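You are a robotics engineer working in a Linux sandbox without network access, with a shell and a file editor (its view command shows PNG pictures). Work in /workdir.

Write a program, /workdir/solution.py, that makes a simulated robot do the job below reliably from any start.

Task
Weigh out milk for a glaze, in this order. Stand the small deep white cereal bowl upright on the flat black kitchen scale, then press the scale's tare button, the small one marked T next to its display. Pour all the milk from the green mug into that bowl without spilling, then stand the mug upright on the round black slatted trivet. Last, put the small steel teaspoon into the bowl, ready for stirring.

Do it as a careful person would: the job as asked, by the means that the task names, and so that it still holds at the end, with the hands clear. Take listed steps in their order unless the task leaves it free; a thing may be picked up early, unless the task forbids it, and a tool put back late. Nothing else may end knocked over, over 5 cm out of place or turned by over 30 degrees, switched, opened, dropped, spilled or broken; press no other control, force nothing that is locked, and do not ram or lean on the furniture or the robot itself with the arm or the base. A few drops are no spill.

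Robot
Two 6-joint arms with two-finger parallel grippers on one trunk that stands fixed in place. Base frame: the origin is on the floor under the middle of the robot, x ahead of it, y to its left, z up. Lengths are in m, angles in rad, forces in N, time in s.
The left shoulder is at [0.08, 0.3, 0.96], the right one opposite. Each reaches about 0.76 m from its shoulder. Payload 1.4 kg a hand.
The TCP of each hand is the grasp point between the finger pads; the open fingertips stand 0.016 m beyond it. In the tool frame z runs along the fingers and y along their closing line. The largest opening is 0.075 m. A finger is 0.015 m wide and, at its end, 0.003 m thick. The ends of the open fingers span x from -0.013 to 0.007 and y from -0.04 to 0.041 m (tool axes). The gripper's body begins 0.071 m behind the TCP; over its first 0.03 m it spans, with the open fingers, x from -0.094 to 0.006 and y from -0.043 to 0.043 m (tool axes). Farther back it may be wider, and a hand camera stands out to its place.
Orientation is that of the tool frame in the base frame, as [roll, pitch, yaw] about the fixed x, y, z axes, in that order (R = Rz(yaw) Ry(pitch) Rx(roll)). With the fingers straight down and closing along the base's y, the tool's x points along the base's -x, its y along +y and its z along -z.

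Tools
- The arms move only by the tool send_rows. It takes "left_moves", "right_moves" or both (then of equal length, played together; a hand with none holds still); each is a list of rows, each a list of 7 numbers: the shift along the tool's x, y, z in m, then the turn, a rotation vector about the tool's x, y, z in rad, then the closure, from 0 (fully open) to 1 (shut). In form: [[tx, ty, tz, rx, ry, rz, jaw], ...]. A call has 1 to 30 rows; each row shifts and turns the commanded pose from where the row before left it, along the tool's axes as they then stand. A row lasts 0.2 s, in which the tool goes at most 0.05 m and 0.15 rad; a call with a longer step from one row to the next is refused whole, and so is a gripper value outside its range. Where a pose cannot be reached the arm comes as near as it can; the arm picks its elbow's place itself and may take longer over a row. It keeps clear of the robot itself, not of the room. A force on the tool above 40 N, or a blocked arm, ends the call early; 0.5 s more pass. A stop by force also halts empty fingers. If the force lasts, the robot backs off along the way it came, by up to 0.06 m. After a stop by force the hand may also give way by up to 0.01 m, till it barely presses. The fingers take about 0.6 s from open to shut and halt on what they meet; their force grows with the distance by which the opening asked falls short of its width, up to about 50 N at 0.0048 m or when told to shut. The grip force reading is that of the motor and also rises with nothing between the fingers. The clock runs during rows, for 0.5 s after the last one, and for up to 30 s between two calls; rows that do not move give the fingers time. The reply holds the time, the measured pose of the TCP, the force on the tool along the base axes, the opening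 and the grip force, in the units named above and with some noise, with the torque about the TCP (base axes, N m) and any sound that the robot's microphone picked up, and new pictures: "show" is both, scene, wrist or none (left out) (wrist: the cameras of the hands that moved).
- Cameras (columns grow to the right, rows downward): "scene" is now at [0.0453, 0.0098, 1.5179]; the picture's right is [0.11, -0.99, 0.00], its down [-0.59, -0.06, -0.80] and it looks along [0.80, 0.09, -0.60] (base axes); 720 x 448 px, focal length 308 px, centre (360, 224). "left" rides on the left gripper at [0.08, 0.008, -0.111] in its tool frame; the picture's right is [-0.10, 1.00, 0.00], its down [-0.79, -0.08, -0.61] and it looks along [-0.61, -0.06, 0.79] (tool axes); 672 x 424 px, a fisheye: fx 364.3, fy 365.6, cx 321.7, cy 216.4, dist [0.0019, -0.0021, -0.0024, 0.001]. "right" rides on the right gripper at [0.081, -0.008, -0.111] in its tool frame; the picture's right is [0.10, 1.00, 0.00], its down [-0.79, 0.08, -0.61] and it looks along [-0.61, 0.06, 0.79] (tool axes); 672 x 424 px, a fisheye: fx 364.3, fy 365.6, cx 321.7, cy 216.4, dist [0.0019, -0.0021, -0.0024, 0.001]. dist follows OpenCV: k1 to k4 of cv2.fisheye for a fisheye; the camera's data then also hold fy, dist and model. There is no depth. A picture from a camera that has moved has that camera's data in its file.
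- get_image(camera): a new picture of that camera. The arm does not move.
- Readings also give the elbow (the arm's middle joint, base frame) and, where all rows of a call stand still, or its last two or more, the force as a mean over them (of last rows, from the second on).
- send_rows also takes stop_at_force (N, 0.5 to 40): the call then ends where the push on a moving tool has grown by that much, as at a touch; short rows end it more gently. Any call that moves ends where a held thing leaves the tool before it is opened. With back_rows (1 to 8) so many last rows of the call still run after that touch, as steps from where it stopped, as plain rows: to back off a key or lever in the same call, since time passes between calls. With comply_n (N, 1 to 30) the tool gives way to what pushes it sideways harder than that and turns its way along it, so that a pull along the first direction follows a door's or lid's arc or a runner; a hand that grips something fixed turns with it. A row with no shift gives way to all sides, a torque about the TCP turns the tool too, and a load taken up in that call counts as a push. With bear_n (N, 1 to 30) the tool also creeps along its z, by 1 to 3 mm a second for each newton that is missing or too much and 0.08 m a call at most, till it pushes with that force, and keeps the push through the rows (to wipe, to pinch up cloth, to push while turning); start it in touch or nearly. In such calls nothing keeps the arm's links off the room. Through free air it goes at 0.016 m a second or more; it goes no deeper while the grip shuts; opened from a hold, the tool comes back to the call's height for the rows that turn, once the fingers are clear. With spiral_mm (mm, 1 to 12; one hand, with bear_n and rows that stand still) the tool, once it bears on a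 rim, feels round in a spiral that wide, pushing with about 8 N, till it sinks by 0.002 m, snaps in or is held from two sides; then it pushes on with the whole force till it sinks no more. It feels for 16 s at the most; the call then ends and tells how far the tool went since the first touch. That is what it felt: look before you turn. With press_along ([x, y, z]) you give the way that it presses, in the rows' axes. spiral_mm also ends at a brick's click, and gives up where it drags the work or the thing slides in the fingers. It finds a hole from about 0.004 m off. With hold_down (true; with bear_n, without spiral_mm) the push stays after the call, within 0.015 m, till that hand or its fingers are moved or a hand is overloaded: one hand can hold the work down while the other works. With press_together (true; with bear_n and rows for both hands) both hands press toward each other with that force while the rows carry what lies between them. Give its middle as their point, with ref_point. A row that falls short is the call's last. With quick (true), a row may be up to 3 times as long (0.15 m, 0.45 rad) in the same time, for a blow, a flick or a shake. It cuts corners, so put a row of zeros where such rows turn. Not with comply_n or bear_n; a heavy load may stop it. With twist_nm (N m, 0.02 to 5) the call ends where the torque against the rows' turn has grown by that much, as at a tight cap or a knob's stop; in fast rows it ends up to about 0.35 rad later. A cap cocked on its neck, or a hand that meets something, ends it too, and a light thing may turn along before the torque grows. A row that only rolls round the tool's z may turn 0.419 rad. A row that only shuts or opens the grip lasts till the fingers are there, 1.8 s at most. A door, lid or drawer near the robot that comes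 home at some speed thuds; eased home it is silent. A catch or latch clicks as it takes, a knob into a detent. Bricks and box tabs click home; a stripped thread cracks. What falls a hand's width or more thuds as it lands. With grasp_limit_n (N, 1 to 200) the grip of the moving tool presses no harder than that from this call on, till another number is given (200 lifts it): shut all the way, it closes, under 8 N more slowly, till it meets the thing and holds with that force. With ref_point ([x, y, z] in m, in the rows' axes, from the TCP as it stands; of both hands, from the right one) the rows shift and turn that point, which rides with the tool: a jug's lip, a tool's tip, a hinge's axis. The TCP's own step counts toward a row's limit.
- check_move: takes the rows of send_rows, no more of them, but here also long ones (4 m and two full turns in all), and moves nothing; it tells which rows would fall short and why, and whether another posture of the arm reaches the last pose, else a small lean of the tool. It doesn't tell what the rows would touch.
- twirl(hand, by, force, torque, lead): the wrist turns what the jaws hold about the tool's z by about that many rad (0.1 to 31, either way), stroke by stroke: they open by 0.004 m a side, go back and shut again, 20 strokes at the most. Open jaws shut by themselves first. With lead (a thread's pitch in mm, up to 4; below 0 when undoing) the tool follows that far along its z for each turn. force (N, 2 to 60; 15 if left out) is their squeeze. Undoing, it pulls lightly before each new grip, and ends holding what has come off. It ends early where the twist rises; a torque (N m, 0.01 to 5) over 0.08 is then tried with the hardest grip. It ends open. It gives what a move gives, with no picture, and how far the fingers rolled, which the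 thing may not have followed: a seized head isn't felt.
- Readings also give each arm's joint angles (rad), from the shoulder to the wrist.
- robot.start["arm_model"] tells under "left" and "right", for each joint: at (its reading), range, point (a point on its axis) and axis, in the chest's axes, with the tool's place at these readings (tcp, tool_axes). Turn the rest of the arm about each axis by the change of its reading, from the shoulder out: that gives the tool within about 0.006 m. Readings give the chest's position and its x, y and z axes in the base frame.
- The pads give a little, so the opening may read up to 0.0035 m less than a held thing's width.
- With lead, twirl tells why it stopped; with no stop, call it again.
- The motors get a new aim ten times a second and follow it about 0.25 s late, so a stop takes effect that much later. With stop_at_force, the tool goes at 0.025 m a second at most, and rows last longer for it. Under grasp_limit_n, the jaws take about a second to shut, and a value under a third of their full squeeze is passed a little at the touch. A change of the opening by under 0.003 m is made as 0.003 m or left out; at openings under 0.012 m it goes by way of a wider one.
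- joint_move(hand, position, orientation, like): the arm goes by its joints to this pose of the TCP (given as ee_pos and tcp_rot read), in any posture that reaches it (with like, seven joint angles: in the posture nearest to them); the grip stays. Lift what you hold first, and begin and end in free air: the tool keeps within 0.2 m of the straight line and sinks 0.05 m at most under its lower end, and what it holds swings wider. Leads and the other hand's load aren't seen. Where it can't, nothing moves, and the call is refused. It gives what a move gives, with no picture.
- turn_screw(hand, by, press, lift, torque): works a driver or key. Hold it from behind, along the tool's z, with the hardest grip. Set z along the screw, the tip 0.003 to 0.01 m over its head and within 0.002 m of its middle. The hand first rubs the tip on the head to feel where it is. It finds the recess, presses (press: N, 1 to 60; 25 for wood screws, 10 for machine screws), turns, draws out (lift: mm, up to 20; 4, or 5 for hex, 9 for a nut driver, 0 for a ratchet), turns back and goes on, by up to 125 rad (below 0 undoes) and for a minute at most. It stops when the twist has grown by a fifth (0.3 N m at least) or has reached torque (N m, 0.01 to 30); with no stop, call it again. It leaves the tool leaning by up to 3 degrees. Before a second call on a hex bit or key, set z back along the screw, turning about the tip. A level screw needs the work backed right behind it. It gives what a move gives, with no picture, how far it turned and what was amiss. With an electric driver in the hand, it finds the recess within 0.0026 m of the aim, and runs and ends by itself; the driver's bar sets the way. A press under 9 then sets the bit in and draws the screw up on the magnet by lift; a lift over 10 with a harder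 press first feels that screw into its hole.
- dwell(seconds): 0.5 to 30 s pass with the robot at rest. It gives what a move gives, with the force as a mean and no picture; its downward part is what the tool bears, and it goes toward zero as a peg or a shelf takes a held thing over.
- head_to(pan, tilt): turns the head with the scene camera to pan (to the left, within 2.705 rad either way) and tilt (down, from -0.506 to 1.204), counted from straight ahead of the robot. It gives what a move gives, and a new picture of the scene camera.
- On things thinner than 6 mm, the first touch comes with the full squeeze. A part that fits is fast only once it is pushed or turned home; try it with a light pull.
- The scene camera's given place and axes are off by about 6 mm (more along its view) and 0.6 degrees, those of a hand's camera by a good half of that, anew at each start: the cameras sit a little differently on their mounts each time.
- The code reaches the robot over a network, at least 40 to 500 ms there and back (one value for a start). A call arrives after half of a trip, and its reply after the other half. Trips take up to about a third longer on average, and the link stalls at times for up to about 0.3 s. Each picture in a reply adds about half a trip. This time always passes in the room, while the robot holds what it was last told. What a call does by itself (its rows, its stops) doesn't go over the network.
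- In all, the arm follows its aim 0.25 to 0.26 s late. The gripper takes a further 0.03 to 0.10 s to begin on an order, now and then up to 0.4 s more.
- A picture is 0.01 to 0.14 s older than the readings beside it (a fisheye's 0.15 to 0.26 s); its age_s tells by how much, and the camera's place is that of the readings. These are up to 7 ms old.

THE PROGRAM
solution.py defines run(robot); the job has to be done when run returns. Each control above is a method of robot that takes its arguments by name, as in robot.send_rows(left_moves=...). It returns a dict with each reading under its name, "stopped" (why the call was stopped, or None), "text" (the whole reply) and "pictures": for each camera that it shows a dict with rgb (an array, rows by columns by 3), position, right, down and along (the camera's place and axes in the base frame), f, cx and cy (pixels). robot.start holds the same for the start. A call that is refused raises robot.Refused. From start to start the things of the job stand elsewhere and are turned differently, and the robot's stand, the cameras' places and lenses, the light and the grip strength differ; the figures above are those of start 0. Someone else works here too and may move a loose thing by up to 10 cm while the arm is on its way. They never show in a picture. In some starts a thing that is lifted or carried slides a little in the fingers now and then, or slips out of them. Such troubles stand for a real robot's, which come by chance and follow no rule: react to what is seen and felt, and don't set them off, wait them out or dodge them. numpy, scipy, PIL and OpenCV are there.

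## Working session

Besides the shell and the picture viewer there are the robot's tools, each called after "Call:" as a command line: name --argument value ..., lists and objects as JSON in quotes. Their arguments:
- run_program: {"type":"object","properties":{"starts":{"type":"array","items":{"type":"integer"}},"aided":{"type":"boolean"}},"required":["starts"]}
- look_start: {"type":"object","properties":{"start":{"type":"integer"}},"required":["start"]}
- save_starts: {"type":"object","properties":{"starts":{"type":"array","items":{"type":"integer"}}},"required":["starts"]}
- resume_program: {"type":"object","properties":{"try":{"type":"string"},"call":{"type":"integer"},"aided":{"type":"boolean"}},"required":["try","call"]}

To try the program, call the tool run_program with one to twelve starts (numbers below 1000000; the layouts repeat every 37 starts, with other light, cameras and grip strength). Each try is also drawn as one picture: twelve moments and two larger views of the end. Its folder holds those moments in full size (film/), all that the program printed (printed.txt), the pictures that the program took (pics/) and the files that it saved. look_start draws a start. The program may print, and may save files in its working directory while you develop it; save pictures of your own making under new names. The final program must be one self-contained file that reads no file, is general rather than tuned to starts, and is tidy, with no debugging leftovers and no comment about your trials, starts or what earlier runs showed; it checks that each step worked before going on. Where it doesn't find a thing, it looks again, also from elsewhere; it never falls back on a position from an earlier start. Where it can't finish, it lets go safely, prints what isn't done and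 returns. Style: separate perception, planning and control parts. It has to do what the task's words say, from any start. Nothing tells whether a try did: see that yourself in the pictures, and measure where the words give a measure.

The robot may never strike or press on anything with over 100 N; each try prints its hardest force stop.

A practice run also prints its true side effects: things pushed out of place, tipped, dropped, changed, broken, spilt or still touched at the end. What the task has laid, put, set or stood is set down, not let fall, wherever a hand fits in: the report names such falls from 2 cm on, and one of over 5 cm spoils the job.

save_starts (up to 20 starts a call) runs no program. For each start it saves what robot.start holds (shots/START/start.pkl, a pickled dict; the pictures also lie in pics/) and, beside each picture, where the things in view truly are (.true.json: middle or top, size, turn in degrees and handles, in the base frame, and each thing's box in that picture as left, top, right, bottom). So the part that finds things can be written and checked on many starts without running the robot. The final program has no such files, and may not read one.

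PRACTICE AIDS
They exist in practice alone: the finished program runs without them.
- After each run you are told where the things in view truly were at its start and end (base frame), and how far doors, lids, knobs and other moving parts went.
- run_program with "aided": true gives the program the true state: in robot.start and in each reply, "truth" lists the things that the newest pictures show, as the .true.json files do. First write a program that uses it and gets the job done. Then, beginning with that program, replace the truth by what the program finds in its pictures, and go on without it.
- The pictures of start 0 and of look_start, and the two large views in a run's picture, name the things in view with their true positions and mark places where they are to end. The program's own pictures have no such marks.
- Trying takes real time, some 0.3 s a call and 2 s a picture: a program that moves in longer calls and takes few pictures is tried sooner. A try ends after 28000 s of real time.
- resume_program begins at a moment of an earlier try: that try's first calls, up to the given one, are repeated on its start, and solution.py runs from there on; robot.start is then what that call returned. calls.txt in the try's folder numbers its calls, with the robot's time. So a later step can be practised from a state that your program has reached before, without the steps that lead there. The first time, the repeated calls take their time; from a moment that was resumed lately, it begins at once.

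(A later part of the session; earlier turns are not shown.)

```bash
cd /workdir && ls dev src runs | head -150 && wc -l src/*.py
```

```text
dev:
__pycache__
ba.py
build.sh
calib.py
calls.py
ck.py
ed.py
ends.py
errm.py
exp.py
fing.py
h.py
harn.py
hold.py
hooks.py
kin.py
lay.py
mk.sh
mk_sp.py
mk_sp2.py
mont.py
ortho.py
p_block.py
p_spoon.py
p_strength.py
p_touch.py
p_turn.py
p_wall.py
pics.py
pourtest.py
pr.sh
showcmd.py
sol.py
sol_old.py
solution_018.py
solution_028.py
sp_a.pkl
sp_b.pkl
sp_c.pkl
sp_s.pkl
spd.py
spoonshape.py
src_018
src_028
src_036
src_041
src_046
src_048
src_051
src_054
src_old
t_205.py
t_age.py
t_bias.py
t_block.py
t_block2.py
t_bowl.py
t_cam.py
t_disp.py
t_drop.py
t_fb.py
t_fing.py
t_first.py
t_g.py
t_gain.py
t_gain2.py
t_gain3.py
t_gain4.py
t_gain5.py
t_gain6.py
t_gain7.py
t_hand.py
t_in.py
t_j.py
t_j2.py
t_lag.py
t_lean.py
t_moves.py
t_mugs.py
t_ons.py
t_plan.py
t_plan6.py
t_pour.py
t_q4.py
t_q4b.py
t_rest.py
t_rest2.py
t_rest3.py
t_rest4.py
t_rim.py
t_scene.py
t_sd0.py
t_sd1.py
t_sd10.py
t_sd2.py
t_sd3.py
t_sd4.py
t_sd5.py
t_sd6.py
t_sd7.py
t_sd8.py
t_sd8b.py
t_sd9.py
t_sd9b.py
t_slide.py
t_sp0.py
t_sp2.py
t_sp3.py
t_sp4.py
t_spg.py
t_spg2.py
t_spg3.py
t_spoon.py
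t_spv.py
t_stops.py
t_str.py
t_view.py
tab.py
vis.py
x.py

runs:
003_start4
004_start4
005_start4
006_start14
006_start7
007_start14
008_start14
009_start14
009_start7
010_start7
011_start14
012_start14
013_start7
014_start7
015_start7
016_start7
017_start7
018_start0
018_start14
018_start19
018_start30
019_start30
020_start30
021_start30
022_start30
023_start30
024_start30
  275 src/a_base.py
  530 src/b_see.py
  123 src/c_find.py
  476 src/d_plan.py
  190 src/e_ctl.py
  438 src/f_job.py
 2032 total
```

```bash
cd /workdir && cat src/d_plan.py
```

```text
# ======================================================================================
# Planning
# ======================================================================================

# Near full stretch an arm swings and jerks, so it keeps some of its length in hand: this much with a load,
# this much without one, and this much where a thing cannot be reached otherwise.
LOADED_SLACK, FREE_SLACK, LEAST_SLACK = 0.02, 0.011, 0.005


def hand_spheres(opening):
    """Spheres (x, y, z, radius in tool axes) that outline a hand."""
    finger = np.array([[-0.003, 0.002, 0.013, 0.004], [-0.001, 0.003, 0.0, 0.004], [-0.017, 0.003, 0.0, 0.004],
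                       [-0.003, 0.007, -0.02, 0.007], [-0.028, 0.006, -0.02, 0.007], [-0.046, 0.008, -0.034, 0.008],
                       [-0.008, 0.013, -0.052, 0.013], [-0.036, 0.012, -0.052, 0.013], [-0.062, 0.012, -0.052, 0.013],
                       [-0.083, 0.012, -0.058, 0.013]]) + [0, opening / 2, 0, 0]
    body = [[x, y, -0.086, 0.015] for x in (-0.08, -0.044, -0.008) for y in (-0.035, 0.0, 0.035)]
    camera = [[0.088, -0.012, -0.12, 0.016], [0.088, 0.012, -0.12, 0.016], [0.05, 0, -0.117, 0.01]]
    wrist = [[-0.044, 0, z, 0.038] for z in (-0.13, -0.17, -0.2)]
    return np.vstack([finger, finger * [1, -1, 1, 1], body, camera, wrist])


def thing_spheres(name, pose, swell=0.0):
    """Spheres that outline a thing at a pose."""
    if name == "spoon":
        return np.column_stack([pose @ (SPOON * [1, 0, 1]), SPOON[:, 1] + swell])
    points = pose @ skin(name)
    return np.column_stack([points, np.full(len(points), swell)])


def stood_off(pose, share=1.0):
    """The pose from which the fingers come in to a grasp, or that share of the way to it."""
    return pose.shifted(share * (0.012 * UP - 0.042 * pose.R[:, 2]))


class Planner:
    """Tells which poses one arm can take, how much room the hand has there, and how it gets there."""

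    def __init__(self, side, belief):
        self.side, self.belief, self.kinematics = side, belief, belief.kinematics[side]

    def pose_at(self, q):
        read = self.kinematics.pose(q)
        return read.twisted(self.belief.hand_errors(self.side, q, read.R) @ self.belief.mean)

    def joints(self, pose):
        """The motor angles that truly put the hand at this pose, and the stretch that is left."""
        q, slack = self.kinematics.solve(pose)
        for _ in range(2 if slack > -0.04 else 0):
            error = self.belief.hand_errors(self.side, q, pose.R) @ self.belief.mean
            q, slack = self.kinematics.solve(pose.twisted(-error))
        return q, slack

    def wrist_room(self, q):
        """How much farther the wrist can bend down. One that is bent farther than it reads stops well short."""
        offset = self.belief.mean[self.belief.block[self.side]][3]
        return self.kinematics.limits[3, 1] - 3 * max(offset, 0) - q[3]

    def margin(self, pose):
        """About how far the pose lies inside the arm's range (m)."""
        q, slack = self.joints(pose)
        return min(slack, 0.15 * (min(self.kinematics.room(q), self.wrist_room(q)) - 0.03))

    def forearm_room(self, pose):
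        """How far the wrist end of the forearm stays above the table and the flat things on it."""
        return self.kinematics.chain(self.joints(pose)[0])[0][2, 2] - TABLE_Z - 0.07

    def pulled_in(self, pose, slack=FREE_SLACK):
        """The pose, drawn level toward the shoulder and tipped up as far as the arm's length and its wrist ask."""
        for _ in range(5):
            q, spare = self.joints(pose)
            missing, overbent = max(slack - spare, 0), max(0.04 - self.wrist_room(q), 0)
            if missing < 1e-4 and overbent < 1e-3:
                break
            out = heading(self.kinematics.bearing(pose @ self.kinematics.wrist))
            pose = pose.turned(0.35 * overbent * np.cross(out, UP), pose.p).shifted(-missing * out)
        return pose

    def clearance(self, pose, spheres, ignore=()):
        return float(np.min(self.belief.gaps(pose @ spheres[:, :3], ignore) - spheres[:, 3]))

    def route(self, start, goal, opening, level=False):
        """Poses by way of which the hand and its load get to the goal clear of everything: along
        straight lines where the load has to stay level, else by the joints."""
        spheres, load = hand_spheres(opening), self.belief.carried(self.side)
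        if load:
            spheres = np.vstack([spheres, thing_spheres(load, self.belief.in_hand(load))])
        wanted, climb, slack = (0.025, 0.2, LOADED_SLACK) if level else (0.03, 0.1, FREE_SLACK)
        ends = [(pose.p, self.clearance(pose, spheres) - 0.003) for pose in (start, goal)]

        def spare(a, b):
            qa, qb = self.joints(a)[0], self.joints(b)[0]
            poses = [a.toward(b, s) if level else self.pose_at(qa + s * (qb - qa)) for s in np.linspace(0, 1, 14)[1:]]
            return min(self.clearance(pose, spheres) - min(wanted, *(gap + climb * norm(pose.p - p) for p, gap in ends))
                       for pose in poses)

        best = (-np.inf, None)
        lifts = (0.0, 0.02, 0.045, 0.07, 0.11) if level else (0.0, 0.04, 0.08, 0.13)
        for first, last in sorted(product(lifts, lifts), key=sum):
            stops = [pose.shifted(lift * UP) for pose, lift in ((start, first), (goal, last)) if lift]
            stops = [self.pulled_in(pose, slack) for pose in stops + [goal]]
            best = max(best, (min(map(spare, [start] + stops, stops)), stops), key=lambda route: route[0])
            if best[0] >= 0:
                break
        return best[1]

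    def parking(self):
        sign = self.kinematics.sign
        return tool_at(self.kinematics.base + [0.24, 0.1 * sign, 0.1], 0.3 * sign, rad(62))

    def viewpoint(self, target, pitch, swing=0.0, roll=0.0):
        """A free pose near the one asked for, from which the hand's camera looks at the target."""
        bearing, spheres = self.kinematics.bearing(target), hand_spheres(FULL_OPENING)
        choices = product(rad([0, 20]), (1.0, 0.6, 0.0), np.arange(0.14, 0.3, 0.02), rad([0, 8, 16]))
        poses = (tool_at(target, bearing + share * swing, pitch - lower - more, roll, point=(0, 0, distance))
                 for more, share, distance, lower in choices)
        return first_fitting(poses, lambda pose: min(self.margin(pose), self.clearance(pose, spheres) - 0.025),
                             0.015, "look from close by")


def first_fitting(candidates, margin_of, wanted, what):
    """The first candidate with the margin that is wanted, else the one with the widest margin."""
    best = (0.0, None)
    for candidate in candidates:
        best = max(best, (margin_of(candidate), candidate), key=lambda pair: pair[0])
        if best[0] >= wanted:
            break
    if best[1] is None:
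        raise Setback(f"there is no way to {what}")
    return best[1]


def first_usable(groups, margin_of, least):
    """The first group of candidates in which one has more than the least margin, else the last group."""
    for group in groups:
        if any(margin_of(candidate) > least for candidate in group):
            break
    return group


def plan_set_down(plan, name, spot):
    """The hand's pose at which the held thing stands on a spot. If the thing has slid so far that
    the hand then has no room, it is left leaning on its foot's edge, from where it rights itself."""
    now, in_hand = plan.belief.thing(name), plan.belief.in_hand(name)
    kept = now.yaw + plan.kinematics.bearing(spot) - plan.kinematics.bearing(now.p)

    def hand_for(yaw, lean):
        pose = upright(spot, yaw) @ in_hand.inverse()
        across = heading(azimuth(pose.R[:, 2]) + np.pi / 2)
        return pose.turned(lean * across, spot).shifted(FOOT_R[name] * np.sin(lean) * UP)

    def margin_of(pose):
        return min(0.4 * plan.margin(pose) + 0.011, plan.clearance(pose, hand_spheres(0.045)) - 0.004)

    groups = ([hand_for(kept + aside, lean) for aside in rad(sorted(range(-90, 91, 6), key=abs))]
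              for lean in rad([0, 5, 10, 15, 20, 25, 30]))
    return first_fitting(first_usable(groups, margin_of, 0.0), margin_of, 0.014, f"set the {name} down")


# ---- the bowl and the scale

BOWL_OPENING = 0.036
FINGERTIP = np.array([0.0, 0.0, 0.0175])


def bowl_spot(belief):
    """The middle of the scale's plate, or a little nearer to the arms where that is far for them."""
    spot, shift = belief.thing("scale") @ [0, 0.008, SCALE_H], np.zeros(3)
    for side, easy_reach in (("right", 0.74), ("left", 0.68)):
        arm = belief.kinematics[side]
        shift -= max(arm.distance(spot + shift) - easy_reach, 0) * heading(arm.bearing(spot))
    return spot + shift * 0.03 / max(norm(shift), 0.03)


def rim_pinch(around, lean, flare=rad(18), depth=0.027, wall=0.004):
    """The pose, in the bowl's frame, that pinches its wall at an angle round it, leaning along the rim."""
    out = heading(around)
    down, along = -np.sin(flare) * out - np.cos(flare) * UP, np.sign(lean) * np.cross(UP, out)
    cos, sin = np.cos(lean), abs(np.sin(lean))
    x, z = sin * down - cos * along, cos * down + sin * along
    R = np.column_stack([x, np.cross(z, x), z])
    chord = depth * sin / cos + 0.015 * cos
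    radius = (BOWL_R + np.sqrt((BOWL_R - wall) ** 2 - (chord / 2) ** 2)) / 2
    corner = BOWL_H * UP + radius * out + depth * down + (depth * sin / cos - chord / 2) * along
    return Pose(corner - R @ [0.003, 0, 0.017], R)


def plan_bowl_grasp(plan, spot):
    """The most upright pinch, in the bowl's frame, with which the arm also reaches the spot."""
    bowl = plan.belief.thing("bowl")
    bearing = plan.kinematics.bearing(bowl.p)
    placed_at = upright(spot, bowl.yaw + plan.kinematics.bearing(spot) - bearing)
    choices = product((10, 20, 30, 37, 44, 50, 56, 62), (0, 20, 35, 50, 65, 80), (1, -1))
    nearest = bearing - bowl.yaw + np.pi
    grasps = (rim_pinch(nearest + sign * rad(aside), sign * rad(lean)) for lean, aside, sign in choices)

    def margin_of(grasp):
        poses = bowl @ grasp, placed_at @ grasp, placed_at.shifted(0.02 * UP) @ grasp, stood_off(bowl @ grasp)
        room = min(plan.clearance(pose, hand_spheres(BOWL_OPENING), ["bowl"]) for pose in poses[:2])
        return min(room - 0.002, *map(plan.margin, poses))

    return first_fitting(grasps, margin_of, FREE_SLACK, "carry the bowl to the scale")


def plan_press(plans):
    """The side of the arm that is to press the tare button, and the pose, in the scale's frame, at
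    which its shut fingers just touch it."""
    scale = plans[0].belief.thing("scale")
    button = scale @ BUTTON
    choices = product((54, 50, 46), plans, (0, 15, -15, 30, -30), (-80, 80))
    presses = ((plan, tool_at(button, plan.kinematics.bearing(button) + rad(swing), rad(pitch), rad(roll), FINGERTIP))
               for pitch, plan, swing, roll in choices)

    def margin_of(press):
        plan, pose = press
        room = plan.clearance(pose, hand_spheres(0.0), ["button", "scale", "table"])
        return min(room, plan.margin(pose.shifted(0.015 * UP)) + 0.005)

    plan, pose = first_fitting(presses, margin_of, 0.016, "reach the tare button")
    return plan.side, scale.inverse() @ pose


# ---- the mug

MUG_OPENING = 0.045
HANDLE_PITCHES = rad([27, 30, 24, 35])
# Pinches of the wall, from the firmest to the one that reaches farthest: pitch, and how far the tips pass the axis.
PINCHES = [(rad(28), 0.005), (rad(22), 0.005), (rad(17), 0.005), (rad(15), 0.0), (rad(13), -0.005),
           (rad(13), -0.009), (rad(13), -0.013)]


def handle_grasp(pitch):
    """The pose, in the mug's frame, that takes it by the handle. The fingertips stand against its wall
    under the handle's upper root, which keeps it from pivoting, and the camera stays off the table."""
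    return tool_at(np.array([0.057, 0, max(0.051, 0.025 + 0.088 * np.cos(pitch) - 0.12 * np.sin(pitch))]), np.pi, pitch)


def wall_pinch(bearing, side, pitch, ahead):
    """The pose, in the mug's frame, that pinches its wall just under the rim, on its left (1) or right (-1)."""
    corner = (MUG_H - 0.004 - 0.015 * pitch) * UP + turn(UP * bearing) @ [ahead, side * (MUG_R - 0.004), 0]
    return tool_at(corner, bearing, pitch, point=(0.003, 0, 0.017))


def room_at_mug(plan, pose):
    """The room that the hand has to take a pose at the mug, and to come in to it."""
    room = plan.margin(pose) + 0.003
    for stage in (pose, stood_off(pose)) if room > 0 else ():
        room = min(room, plan.clearance(stage, hand_spheres(MUG_OPENING), ["mug", "handle"]))
    return room


def plan_handle_grasp(plan, mug):
    """A grasp by the handle for the mug at this pose, or None."""
    if np.cos(mug.yaw - plan.kinematics.bearing(mug.p)) > -0.2:
        return None
    return next((grasp for grasp in map(handle_grasp, HANDLE_PITCHES) if room_at_mug(plan, mug @ grasp) > 0.007), None)


def mug_places(plan):
    """Free places near the mug that lie amid the other things, and so on the table."""
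    belief, mug = plan.belief, plan.belief.thing("mug")
    radii = {"scale": SCALE_W / 2, "trivet": TRIVET_R, "mug": MUG_R, "spoon": 0.015}
    feet = [belief.thing(name) @ circle(radius, 0, 12) for name, radius in radii.items() if name in belief.resting()]
    hull = cv2.convexHull(np.vstack(feet)[:, :2].astype(np.float32))
    out = heading(plan.kinematics.bearing(mug.p))
    places = [mug.p - back * out + aside * np.cross(UP, out)
              for back, aside in product(np.arange(0, 0.16, 0.025), np.arange(-0.075, 0.08, 0.025))]

    def free(place):
        way = mug.p + np.linspace(0, 1, 9)[:, None] * (place - mug.p) + 0.012 * UP
        gaps = plan.belief.gaps(way, ["mug", "handle", "table"]) - MUG_R
        inside = cv2.pointPolygonTest(hull, place[:2].tolist(), True)
        return gaps.min() >= min(gaps[0] - 0.001, 0.012) and gaps[-1] > 0.012 and inside > MUG_R

    return [mug.p] + [place for place in places if norm(place - mug.p) > 0.001 and free(place)]


def plan_mug_turn(plan):
    """The next pinch (in the mug's frame) and the pose to slide the mug to with it, on the shortest
    way to a mug whose handle can be taken. Angles are counted in steps from the handle."""
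    mug, step, steps = plan.belief.thing("mug"), rad(10), np.arange(36)
    handle = np.column_stack([MUG_HANDLE[1:-1], np.full(len(MUG_HANDLE) - 2, 0.007)])

    def clears_handle(k, side):
        return np.abs(wrap(k * step + side * np.pi / 2)) > rad(55)

    def room(place, k, side, pinch):
        return room_at_mug(plan, upright(place, mug.yaw) @ wall_pinch(k * step, side, *pinch))

    def facing(place):
        return steps[np.cos(mug.yaw + steps * step - plan.kinematics.bearing(place)) > 0.2]

    def handle_is_free(pose):
        return plan.clearance(pose, handle, ["mug", "handle", "table"]) > 0.004

    def effort_left(place):
        """For each turn of the mug, the number of pinches that it would still need at this place."""
        poses = [upright(place, mug.yaw + k * step) for k in steps]
        fits = np.array([plan_handle_grasp(plan, pose) is not None for pose in poses])
        effort = np.where(fits, 0.15 * sum(~np.roll(fits, shift) for shift in (-2, -1, 1, 2)), np.inf)
        ways = {side: [k for k in facing(place) if room(place, k, side, PINCHES[1]) > 0.013] for side in (1, -1)}
        for _, side in product(range(4 if all(map(handle_is_free, poses)) else 0), ways):
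            for a, b in product(ways[side], repeat=2):
                one_more = np.where(clears_handle(a - steps, side), np.roll(effort, a - b) + 1, np.inf)
                effort = np.minimum(effort, one_more)
        return effort

    def slides_freely(pinch, goal, least):
        poses = (mug.toward(goal, share) for share in np.linspace(1, 0, 9)[:-1])
        return all(room_at_mug(plan, pose @ pinch) > least and handle_is_free(pose) for pose in poses)

    picks = [(wall_pinch(a * step, side, *pinch), rank, min(room(mug.p, a, side, pinch), 0.012))
             for a, side, (rank, pinch) in product(facing(mug.p), (1, -1), enumerate(PINCHES))
             if clears_handle(a, side)]
    least = min(0.008, max(spare for _, _, spare in picks) - 0.001)
    options = []
    for place in mug_places(plan):
        effort, way = effort_left(place), norm(place - mug.p)
        for (pinch, rank, spare), k in product(picks, range(-14, 15)):
            if spare > max(least, -0.005) and np.isfinite(effort[k]) and (k or way):
                cost = effort[k] + 1.5 * way + 0.01 * abs(k) + 0.15 * rank - 50 * spare
                options.append((cost, pinch, spare, upright(place, mug.yaw + k * step)))
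    for _, pinch, spare, goal in sorted(options, key=lambda option: option[0]):
        if slides_freely(pinch, goal, spare - 0.002):
            return pinch, goal
    raise Setback("there is no way to turn the mug's handle toward the hand")


class Pour:
    """A way to tip the mug to the left over the bowl. The lip moves in over the rim as the mug
    tips, and stays as low as the room between mug and bowl allows."""

    READY, TOP = rad(45), rad(116)
    TILTS, BACK = rad([0, 20, 40, 70, 116]), [0.105, 0.07, 0.045, 0.035, 0.015]
    HEIGHTS = np.arange(0.02, 0.13, 0.004)

    def __init__(self, plan, in_hand):
        self.plan, self.in_hand = plan, in_hand
        self.margin, self.short, self.lip, self.ways = -np.inf, 0.0, 0.0, (0.0, 0.0)
        for short in (0.0, 0.01, 0.02, 0.03):
            for lip in rad([-90, -80, -100, -70, -110, -60]):
                margins, ways = zip(*(self.best_way(tilt, short, lip) for tilt in (self.READY, self.TOP)))
                if min(margins) > self.margin + 0.001:
                    self.margin, self.short, self.lip, self.ways = min(margins), short, lip, ways
            if self.margin > 0.008:
                break

    def best_way(self, tilt, short, lip):
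        """The margin of reach at one tilt, and the direction of pouring that gives it."""
        def margin_of(way):
            pose = self.pose_for(tilt, short, lip, way)
            stretch = self.plan.joints(pose)[1] - LOADED_SLACK + 0.005
            room = min(self.plan.margin(pose), stretch, self.plan.forearm_room(pose), 0.015)
            return room - 0.002 * abs(way - np.pi / 2)

        return max((margin_of(way), way) for way in rad(np.arange(45, 136, 15)))

    def pose_for(self, tilt, short, lip, way):
        bowl = self.plan.belief.thing("bowl")
        bearing = self.plan.kinematics.bearing(bowl.p)
        toward = heading(bearing + way)
        R = turn(np.cross(UP, toward) * tilt) @ turn(UP * (bearing + way - lip))
        at = bowl.p + BOWL_H * UP - np.interp(tilt, self.TILTS, self.BACK) * toward - short * heading(bearing)
        pose = Pose(at - R @ (MUG_R * heading(lip) + MUG_H * UP), R) @ self.in_hand.inverse()
        spheres = np.vstack([hand_spheres(0.014), thing_spheres("mug", self.in_hand, 0.006)])
        points = pose @ spheres[:, :3] + self.HEIGHTS[:, None, None] * UP
        room = np.min(self.plan.belief.gaps(points, ["mug", "handle", "spoon"]) - spheres[:, 3], axis=1)
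        return pose.shifted(np.interp(0.012, np.maximum.accumulate(room), self.HEIGHTS) * UP)

    def pose(self, tilt):
        """The hand's pose at a tilt, for the mug as it now sits in the fingers."""
        self.in_hand = self.plan.belief.in_hand("mug")
        short = self.short + np.interp(tilt, [0.0, self.READY], [0.035, 0.0])
        return self.pose_for(tilt, short, self.lip, np.interp(tilt, [self.READY, self.TOP], self.ways))


# ---- the spoon

SPOON_OPENING = 0.023
SPOON_RELEASE = 0.02
SPOON_HELD_AT = (0.007, -0.012, -0.03)
FINGER_END = np.array([[-0.008, 0.0, 0.018], [0.007, 0.0, 0.018]])


def spoon_and_ground(belief):
    """The spoon and what it lies on: the table, or the scale if it has fallen there."""
    return ["spoon", "table", "scale"] if belief.thing("spoon").p[2] > TABLE_Z + SCALE_H / 2 else ["spoon", "table"]


def plan_spoon_turn(plan):
    """The pose to turn the spoon to first, or None. One that points away from the arm can only be
    taken the wrong way round for laying it into the bowl."""
    spoon = plan.belief.thing("spoon")
    bearing, spheres = plan.kinematics.bearing(spoon.p), thing_spheres("spoon", upright(np.zeros(3)))
    if np.cos(spoon.yaw - bearing) < np.cos(rad(44)):
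        return None
    yaws = sorted(bearing + rad([-75, -60, 60, 75]), key=lambda yaw: abs(wrap(yaw - spoon.yaw)))
    poses, ignored = (upright(spoon.p, yaw) for yaw in yaws), spoon_and_ground(plan.belief)
    return first_fitting(poses, lambda pose: plan.clearance(pose, spheres, ignored), 0.015, "turn the spoon")


def plan_spoon_grasp(plan):
    """The pose, in the spoon's frame, that has the shut fingers' ends on the table under its arched handle,
    as near to the scoop as there is room. The finger toward the robot should be the higher one and close
    to the spoon, or it may catch on the table's edge. Next to another thing, the hand keeps to the free side."""
    spoon, turned, ignored = plan.belief.thing("spoon"), plan_spoon_turn(plan), spoon_and_ground(plan.belief)
    safe_side, straight_down = np.sin(spoon.yaw), np.diag([-1, 1, -1] if turned else [1, -1, -1])
    choices = sorted(product(range(-28, 29, 8), range(-32, 33, 4), range(-24, 25, 4)),
                     key=lambda c: 0.7 * abs(c[0] - 12) + abs(c[1] - 8 * safe_side) + 0.7 * abs(c[2]))
    turns = [turn(UP * rad(skew)) @ turn([rad(aside), 0, 0]) @ turn([0, -rad(lean), 0]) @ straight_down
             for lean, aside, skew in choices]

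    def room(pose):
        clearance = plan.clearance(pose, hand_spheres(SPOON_OPENING), ignored)
        return min(clearance, plan.margin(pose) - 0.002, plan.margin(pose.shifted(0.01 * UP)))

    def margin_of(grasp):
        return min(room(pose @ grasp) for pose in filter(None, (spoon, turned)))

    def grasps_at(held_at, crowded):
        place = np.array([held_at, -0.002 * safe_side, 0.0])
        if crowded:
            beside = spoon @ [[held_at, 0.012, 0.004], [held_at, -0.012, 0.004]]
            place[1] = (0.005, -0.005)[np.argmax(plan.belief.gaps(beside, ignored))]
        return [Pose(place - np.r_[0.011 * R[:2, 2], min(FINGER_END @ R[2])], R) for R in turns]

    groups = (grasps_at(held_at, crowded) for held_at, crowded in product(SPOON_HELD_AT, (False, True)))
    return first_fitting(first_usable(groups, margin_of, 0.001), margin_of, 0.006, "take the spoon")


def spoon_outlooks(plan):
    """Free poses from which the whole spoon shows. They are much like the grasp, so the hand errs alike in both."""
    spoon, grasp = plan.belief.thing("spoon"), plan_spoon_grasp(plan)
    poses = (plan.pulled_in(spoon @ grasp.shifted([ahead * np.sign(grasp.R[0, 0]), 0, height]))
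             for ahead, height in ((0.04, 0.045), (0.02, 0.07), (0.04, 0.1)))
    return [pose for pose in poses if plan.clearance(pose, hand_spheres(FULL_OPENING)) > 0.012]


def plan_spoon_way_out(belief):
    """The level shift that takes the spoon out from under the bowl's rim, if it lies there."""
    nearest = min((belief.thing("spoon") @ (SPOON * [1, 0, 0]) - belief.thing("bowl").p) * [1, 1, 0], key=norm)
    return max(BOWL_R + 0.015 - norm(nearest), 0.0) * unit(nearest)


def plan_spoon_rest(plan):
    """The hand's pose, in the bowl's frame, at which the held spoon lies as flat in the bowl as the fingers allow.
    In a far bowl it may have to lie nearer to the arm than the middle, or steeply."""
    bowl, in_hand = plan.belief.thing("bowl"), plan.belief.in_hand("spoon")
    bearing, shaft = plan.kinematics.bearing(bowl.p), spread(SPOON * [1, 0, 1], 40, closed=False)
    rings = [*spread(BOWL_WALL[2:], 6, closed=False), BOWL_WALL[-1]]
    wall = bowl @ np.vstack([circle(radius - 0.002, z, 72) for radius, z in rings])
    hand = hand_spheres(SPOON_RELEASE)

    def poses_for(short, flattest, steepest):
        tip, options = bowl.p + 0.013 * UP - short * heading(bearing), []
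        for swing, pitch, roll in product(range(-45, 46, 15), range(0, 56, 6), range(-105, 106, 5)):
            pose = tool_at(tip, bearing + rad(swing), rad(pitch), rad(roll), in_hand @ shaft[-1])
            along = (pose @ in_hand).R[:, 0]
            slope = np.arctan2(-along[2], norm(along[:2]))
            for past in (0.02, 0.01, 0.0, -0.01) if rad(flattest) < slope < rad(steepest) else ():
                options.append((slope - 4 * past + 0.1 * abs(rad(swing)), pose.shifted(past * unit(along * [1, 1, 0]))))
        return [pose for _, pose in sorted(options, key=lambda option: option[0])]

    def off_wall(points):
        return np.linalg.norm(points[:, None] - wall, axis=-1).min(1) - 0.002

    def margin_of(pose):
        room = min(plan.margin(pose), plan.margin(pose.shifted(0.05 * UP)) + 0.01)
        for stage in (pose, pose.shifted(-0.015 * pose.R[:, 2])) if room > 0 else ():
            room = min(room, np.min(off_wall(stage @ hand[:, :3]) - hand[:, 3]), plan.clearance(stage, hand, ["bowl"]))
        return min(room, off_wall(pose @ in_hand @ shaft).min() + 0.003) if room > 0 else room

    groups = (poses_for(*limits) for limits in ((0.0, 32, 60), (0.015, 32, 60), (0.015, 60, 80)))
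    poses = first_usable(groups, margin_of, 0.001)
    return bowl.inverse() @ first_fitting(poses, margin_of, 0.008, "lay the spoon into the bowl")
```

```bash
cd /workdir && cat src/f_job.py
```

```text
# ======================================================================================
# The job
# ======================================================================================

class Job:
    """The steps of the job. Each starts from what is seen and held, so it can be begun afresh."""

    TRIES = 8
    WORKPLACE = (0.42, 0.92, -0.55, 0.65)
    HEAD_POSES = ((0.05, 0.78), (0.35, 0.66), (-0.25, 0.66))
    HELD_BETWEEN = {"bowl": (0.003, 0.018), "mug": (0.007, 0.02), "spoon": (0.0006, 0.011)}
    LONGEST_SLIDE = 0.024
    POURING_RATE = rad(25)
    ZERO_WIDTH = 0.535

    def __init__(self, robot):
        self.link = Link(robot)
        self.belief = Belief(self.link)
        self.left, self.right = self.arms = [Arm(side, self.link, self.belief) for side in SIDES]
        self.taken_from = {}

    # ---- looking

    def snap(self, source):
        """Take a picture. Those of the hands come late, so the arm first has to be at rest for a while."""
        if source in SIDES:
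            self.link.call("dwell", seconds=0.6)
        self.link.call("get_image", camera=source)
        return self.belief.take(source)

    def outlooks(self):
        """Pictures of the table from one place after another."""
        for pan, tilt in self.HEAD_POSES:
            self.link.call("head_to", pan=pan, tilt=tilt)
            yield self.belief.take("scene")
        self.link.call("head_to", pan=self.HEAD_POSES[0][0], tilt=self.HEAD_POSES[0][1])
        for arm in self.arms:
            if not self.belief.carried(arm.side):
                arm.travel(tool_at(arm.kinematics.base + [0.34, -0.12 * arm.kinematics.sign, 0.1], 0.0, rad(68)))
                yield self.snap(arm.side)
                arm.park()

    def survey(self, *needed):
        """Look over the table until the things that are needed have been seen. Whatever has been
        moved is searched for near its last place first."""
        belief, seen = self.belief, set(self.belief.carrier)
        for picture in self.outlooks():
            supports = belief.update(picture)
            for name in (*OUTLINED, "spoon"):
                if name in seen or (supports.get(name) or 0) >= belief.SUPPORTED:
                    seen.add(name)
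                elif name in needed or supports.get(name) is not None:
                    near = [region_round(belief.thing(name).p, 0.16)] if belief.knows(name) else []
                    if any(belief.locate(picture, name, region) for region in near + [self.WORKPLACE]):
                        seen.add(name)
            if seen.issuperset(needed):
                return
        raise Setback("cannot find the " + " and the ".join(sorted(set(needed) - seen)))

    def look(self, arm, *needed, fingers=False):
        """Correct the belief by a picture from the hand, and by one from the head if it holds something.
        A thing that is needed and has been moved is searched for; if it has gone far, plans are void."""
        belief, load = self.belief, self.belief.carried(arm.side)
        if load:
            self.check_hold(arm)
        pictures = [self.snap(arm.side)]
        if fingers:
            belief.fit_fingers(pictures[0])
        supports = [belief.update(pictures[0])]
        if load and needed:
            pictures.append(self.snap("scene"))
            supports.append(belief.update(pictures[1]))
        for name in needed:
            shown, place = [support[name] for support in supports if support[name] is not None], belief.thing(name).p
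            if shown and max(shown) < belief.SUPPORTED:
                found = any(belief.locate(picture, name, region_round(place, 0.12)) for picture in pictures)
                if not found or norm(belief.thing(name).p - place) > 0.025:
                    raise Setback(f"the {name} is not where it was")
        return pictures[0]

    def view(self, arm, name, pitch, swing=0, roll=0, point=(0, 0, 0)):
        """Look at a point of a thing from close by (angles in degrees)."""
        arm.travel(arm.plan.viewpoint(self.belief.thing(name) @ point, rad(pitch), rad(swing), rad(roll)))
        return self.look(arm, name, fingers=True)

    def scale_shows_zero(self, arm):
        """Read the display with a free hand's camera, and take that hand away again."""
        for pitch, swing, roll in ((68, 0, 0), (50, -15, 60), (50, 15, -60)):
            width = display_width(self.belief, self.view(arm, "scale", pitch, swing, roll, DISPLAY_AT))
            if width is not None:
                arm.park()
                return width < self.ZERO_WIDTH
        raise Setback("cannot read the scale's display")

    def spoon_lies_in_bowl(self):
        arm = self.left
        shows = any(steel_in_bowl(self.belief, self.view(arm, "bowl", *outlook, point=(0, 0, 0.05))) > 0.008
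                    for outlook in ((50, -20, 70), (50, 20, -70)))
        arm.park()
        return shows

    def find_handle(self, arm):
        """Look at the mug from several sides until it is plain where its handle points."""
        votes = 0
        for count, outlook in enumerate(((45, 30, -75), (45, -30, 75), (55, 0, 0), (35, 50, -75), (35, -50, 75))):
            votes = votes + handle_votes(self.belief, self.view(arm, "mug", *outlook, point=(0, 0, 0.04)))
            if count and handle_yaw(votes) is not None:
                return self.belief.turn_to("mug", handle_yaw(votes))
        raise Setback("cannot see the mug's handle")

    def sight_spoon(self, arm):
        """Find the spoon from close by. Where it turns out to lie elsewhere, go there and look again."""
        belief = self.belief

        def shows_from(outlook):
            arm.travel(outlook)
            picture, scoop = self.look(arm, fingers=True), belief.thing("spoon") @ [SCOOP_AT, 0, 0]
            return any(belief.locate(picture, "spoon", region_round(scoop, reach)) for reach in (0.04, 0.14))

        for _ in range(3):
            expected = belief.thing("spoon")
            if not any(map(shows_from, spoon_outlooks(arm.plan))):
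                break
            change = expected.twist_to(belief.thing("spoon"))
            if norm(change[3:]) < 0.02 and norm(change[:3]) < rad(10):
                return
        raise Setback("the spoon is not where it was")

    def stands_on(self, name, base, within):
        pose = self.belief.thing(name)
        offset = pose.p - self.belief.thing(base).p
        return name in self.belief.resting() and pose.tilt < rad(8) and norm(offset[:2]) < within and offset[2] > 0.01

    # ---- handling

    def holds(self, arm):
        load = self.belief.carried(arm.side)
        return load is not None and self.HELD_BETWEEN[load][0] < arm.opening < self.HELD_BETWEEN[load][1]

    def holds_well(self, arm):
        return self.holds(arm) and self.belief.slide(self.belief.carried(arm.side)) < self.LONGEST_SLIDE

    def check_hold(self, arm):
        if not self.holds(arm):
            raise Setback(f"the {self.belief.carried(arm.side)} is not in the fingers")

    def reach_for(self, arm, name, grasp, opening):
        """Bring the fingers round a thing, by a grasp that is given in the thing's frame, and half shut them."""
        def goal(share):
            return stood_off(self.belief.thing(name) @ grasp, share)

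        arm.open(opening)
        arm.travel(goal(1.0))
        arm.settle(arm.plan.pulled_in(goal(1.0)), 0.005)
        self.look(arm, name)
        arm.line(goal(0.22), speed=0.04)
        arm.settle(goal(0.22))
        self.look(arm, name)
        arm.line(goal(0.0), speed=0.015)
        arm.settle(goal(0.0), 0.0015)
        for share in (0.67, 0.45):
            arm.grip(share * opening)

    def lift(self, arm, name, weight, aside=0.0):
        """Shut the fingers on a thing and raise it a little."""
        self.taken_from[name] = pose = self.belief.thing(name)
        arm.grip(0.0)
        self.belief.put(name, pose, arm.side)
        self.check_hold(arm)
        arm.expect_load(pose.p + 0.04 * UP)
        raised = arm.plan.pulled_in(arm.aimed.shifted(0.035 * UP + aside), LOADED_SLACK if weight else FREE_SLACK)
        arm.line(raised, speed=0.025, weight=weight)
        self.check_hold(arm)

    def set_down(self, arm, name, spot, *base):
        """Stand the held thing on a spot, which is given as a function of the belief."""
        self.look(arm, *base)
        arm.carry(plan_set_down(arm.plan, name, spot()).shifted(0.02 * UP))
        self.look(arm, *base)
        goal = plan_set_down(arm.plan, name, spot())
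        arm.line(goal.shifted(0.008 * UP), speed=0.03)
        arm.line(goal.shifted(-0.003 * UP), speed=0.015)
        self.let_go(arm)
        self.withdraw(arm)

    def put_back(self, arm):
        load = self.belief.carried(arm.side)
        self.set_down(arm, load, lambda: self.taken_from[load].p)

    def let_go(self, arm):
        """Hand the load over to what lies under it, and open the fingers."""
        load = self.belief.carried(arm.side)
        if load:
            pose = self.belief.thing(load)
            self.belief.put(load, upright(np.r_[pose.p[:2], self.belief.height_under(pose.p)], pose.yaw))
        if arm.weight:
            arm.bear(0.0)
        arm.grip(arm.opened)

    def withdraw(self, arm):
        arm.line(stood_off(arm.aimed), speed=0.03)
        arm.park()
        arm.open(FULL_OPENING)

    def slide(self, arm, name, goal):
        """Shut the fingers on a thing, slide it to a pose with its weight taken off the table, and let go."""
        pose, hand = self.belief.thing(name), arm.aimed
        arm.grip(0.0, force=35)
        if arm.opening > 0.002:
            arm.expect_load(pose.p + 0.04 * UP)
            arm.bear(2.3)
            arm.follow(lambda share: pose.toward(goal, share) @ pose.inverse() @ hand, 0.035, 0.28)
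        self.belief.put(name, goal if arm.opening > 0.002 else pose)
        self.let_go(arm)

    def take_mug(self):
        """Take the mug by its handle, after turning it as often as that asks."""
        arm = self.right
        for _ in range(7):
            self.find_handle(arm)
            mug = self.belief.thing("mug")
            grasp = plan_handle_grasp(arm.plan, mug)
            if grasp:
                self.reach_for(arm, "mug", grasp, MUG_OPENING)
                if self.belief.locate(self.snap(arm.side), "mug", region_round(mug.p, 0.05)):
                    self.belief.turn_to("mug", azimuth(arm.pose.p - self.belief.thing("mug").p))
                return self.lift(arm, "mug", 3.7)
            pinch, goal = plan_mug_turn(arm.plan)
            self.reach_for(arm, "mug", pinch, MUG_OPENING)
            self.slide(arm, "mug", goal)
            arm.line(stood_off(arm.aimed), speed=0.03)
            arm.anchor()
        raise Setback("the mug's handle does not come round")

    def reach_for_spoon(self, arm):
        """Bring the fingers round the spoon's neck, which arches clear of the table. A spoon that has
        been in the fingers before may lie on its back, so they then go right down."""
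        self.sight_spoon(arm)
        grasp = self.belief.thing("spoon") @ plan_spoon_grasp(arm.plan)
        arm.open(SPOON_OPENING)
        for height, speed in ((0.022, 0.05), (0.01, 0.015), (-0.001 if "spoon" in self.taken_from else 0.002, 0.015)):
            arm.line(grasp.shifted(height * UP), speed)
            arm.settle(grasp.shifted(height * UP))

    def take_spoon(self):
        """Take the spoon, after turning it if it points the wrong way."""
        arm = self.left
        for _ in range(3):
            self.survey("spoon", "bowl")
            self.reach_for_spoon(arm)
            goal = plan_spoon_turn(arm.plan)
            if goal is None:
                return self.lift(arm, "spoon", 0.0, aside=plan_spoon_way_out(self.belief))
            self.slide(arm, "spoon", goal)
            self.withdraw(arm)
        raise Setback("the spoon does not come round")

    # ---- the steps

    def stand_bowl(self):
        arm = self.left
        if not self.holds(arm):
            self.survey(*OUTLINED, "spoon")
            if self.stands_on("bowl", "scale", 0.045):
                return
            self.view(arm, "scale", 60)
            self.view(arm, "bowl", 65, -15, -50)
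            self.reach_for(arm, "bowl", plan_bowl_grasp(arm.plan, bowl_spot(self.belief)), BOWL_OPENING)
            self.lift(arm, "bowl", 3.0)
        self.set_down(arm, "bowl", lambda: bowl_spot(self.belief), "scale")
        self.survey("bowl", "scale")
        if not self.stands_on("bowl", "scale", 0.045):
            raise Setback("the bowl does not stand on the scale")

    def press_tare(self):
        side, press = plan_press([arm.plan for arm in self.arms])
        arm = self.arms[SIDES.index(side)]

        def above(height):
            return (self.belief.thing("scale") @ press).shifted(height * UP)

        self.view(arm, "scale", 55, 0, -60, DISPLAY_AT)
        arm.open(0.0)
        arm.travel(stood_off(above(0.01), 0.7))
        self.look(arm, "scale")
        arm.line(above(0.012), speed=0.03)
        arm.settle(above(0.012))
        self.look(arm, "scale")
        arm.settle(above(0.01))
        self.link.sounds.clear()
        arm.line(above(-0.003), speed=0.02)
        arm.expect_load(arm.aimed @ FINGERTIP)
        for force in (1.5, 3.0, 4.5):
            if not any("click" in sound for sound in self.link.sounds):
                arm.bear(-force)
        arm.line(stood_off(above(0.003)), speed=0.03, weight=0.0)
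        if not self.scale_shows_zero(arm):
            raise Setback("the scale does not show zero")
        arm.open(FULL_OPENING)

    def pour_milk(self):
        arm = self.right
        if self.holds(arm) and not self.holds_well(arm):
            self.put_back(arm)
        if not self.holds(arm):
            self.survey("bowl", "mug")
            self.take_mug()

        def check_grasp(*needed):
            self.look(arm, *needed)
            if not self.holds_well(arm):
                raise Setback("the mug has slid too far in the fingers")

        def tip(start, end, turn_rate, poured=0.0):
            arm.follow(lambda share: pour.pose(start + share * (end - start)), 0.15 * turn_rate + 0.01, turn_rate,
                       weight=arm.weigh() - poured)

        check_grasp("bowl")
        pour = Pour(arm.plan, self.belief.in_hand("mug"))
        arm.carry(pour.pose(0.0))
        check_grasp("bowl")
        for start, end in ((0.0, Pour.READY / 2), (Pour.READY / 2, Pour.READY)):
            tip(start, end, 0.25)
            check_grasp("bowl")
        # A slow trickle would run down the outside of the mug, so the milk goes out in one sweep.
        tip(Pour.READY, Pour.TOP, self.POURING_RATE, poured=0.6)
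        self.link.call("dwell", seconds=3.0)
        self.look(arm)
        emptied = self.belief.thing("mug").tilt > rad(105)
        tip(Pour.TOP, 0.0, 0.5)
        arm.carry(plan_set_down(arm.plan, "mug", self.taken_from["mug"].p).shifted(0.025 * UP))
        if self.scale_shows_zero(self.left) or not emptied:
            raise Setback("the milk has not all gone into the bowl")

    def stand_mug(self):
        arm = self.right
        if not self.holds(arm):
            self.survey("mug", "trivet")
            if self.stands_on("mug", "trivet", 0.04):
                return
            self.take_mug()
        self.set_down(arm, "mug", lambda: self.belief.thing("trivet") @ (TRIVET_H * UP), "trivet")
        self.survey("mug", "trivet")
        if not self.stands_on("mug", "trivet", 0.04):
            raise Setback("the mug does not stand on the trivet")

    def lay_spoon(self):
        arm = self.left
        if not self.holds(arm):
            if "spoon" in self.taken_from and self.spoon_lies_in_bowl():
                return
            self.take_spoon()
        rest = plan_spoon_rest(arm.plan)

        def above(height):
            return (self.belief.thing("bowl") @ rest).shifted(height * UP)

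        arm.travel(above(0.075), speed=0.1)
        self.look(arm, "bowl")
        arm.line(arm.plan.pulled_in(above(0.028)), speed=0.04)
        arm.settle(arm.plan.pulled_in(above(0.028)), 0.003)
        self.look(arm, "bowl")
        arm.line(above(0.0), speed=0.02)
        arm.settle(above(0.0), 0.004)
        arm.open(SPOON_RELEASE)
        self.belief.forget("spoon")
        arm.line(arm.aimed.shifted(-0.04 * arm.aimed.R[:, 2]), speed=0.02)
        if not self.spoon_lies_in_bowl():
            raise Setback("the spoon does not lie in the bowl")

    # ---- going through with it

    def recover(self):
        """Raise full hands a little, take empty ones out of the way, and see how things now stand."""
        halted, self.link.halted = self.link.halted, False
        for arm in self.arms:
            if self.belief.carried(arm.side) and arm.weight and not self.holds(arm):
                arm.lose_load()
            if halted:
                arm.catch_up()
        for arm in self.arms:
            if self.holds(arm) and halted:
                arm.line(arm.aimed.shifted(0.025 * UP), speed=0.03)
                arm.anchor()
            elif not self.holds(arm) and not arm.parked:
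                self.let_go(arm)
                self.withdraw(arm)
        self.survey()

    def attempt(self, step):
        """Try a step until it has worked; returns whether it has."""
        for count in range(self.TRIES):
            try:
                if count:
                    self.recover()
                step()
                return True
            except Setback as setback:
                print(f"Setback: {setback}.")
        return False

    def put_all_back(self):
        for arm in filter(self.holds, self.arms):
            self.put_back(arm)

    def put_all_down(self):
        """Lower whatever is still held onto what lies under it, and take the hands away."""
        for arm in filter(self.holds, self.arms):
            load = self.belief.carried(arm.side)
            gap = self.belief.gaps(thing_spheres(load, self.belief.thing(load))[:, :3]).min()
            arm.line(arm.aimed.shifted(-max(gap, 0.0) * UP), speed=0.02)
            self.let_go(arm)
        self.recover()

    def begin(self):
        for arm in self.arms:
            arm.park()

    def do(self):
        steps = [("move the arms out of view", self.begin),
                 ("stand the bowl on the scale", self.stand_bowl),
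                 ("press tare", self.press_tare),
                 ("pour the milk into the bowl", self.pour_milk),
                 ("stand the mug on the trivet", self.stand_mug),
                 ("put the teaspoon into the bowl", self.lay_spoon)]
        while steps and self.attempt(steps[0][1]):
            steps.pop(0)
        if steps:
            self.attempt(self.recover)
            self.attempt(self.put_all_back)
            self.attempt(self.put_all_down)
            print("Not done: " + "; ".join(name for name, _ in steps) + ".")


def run(robot):
    Job(robot).do()
```

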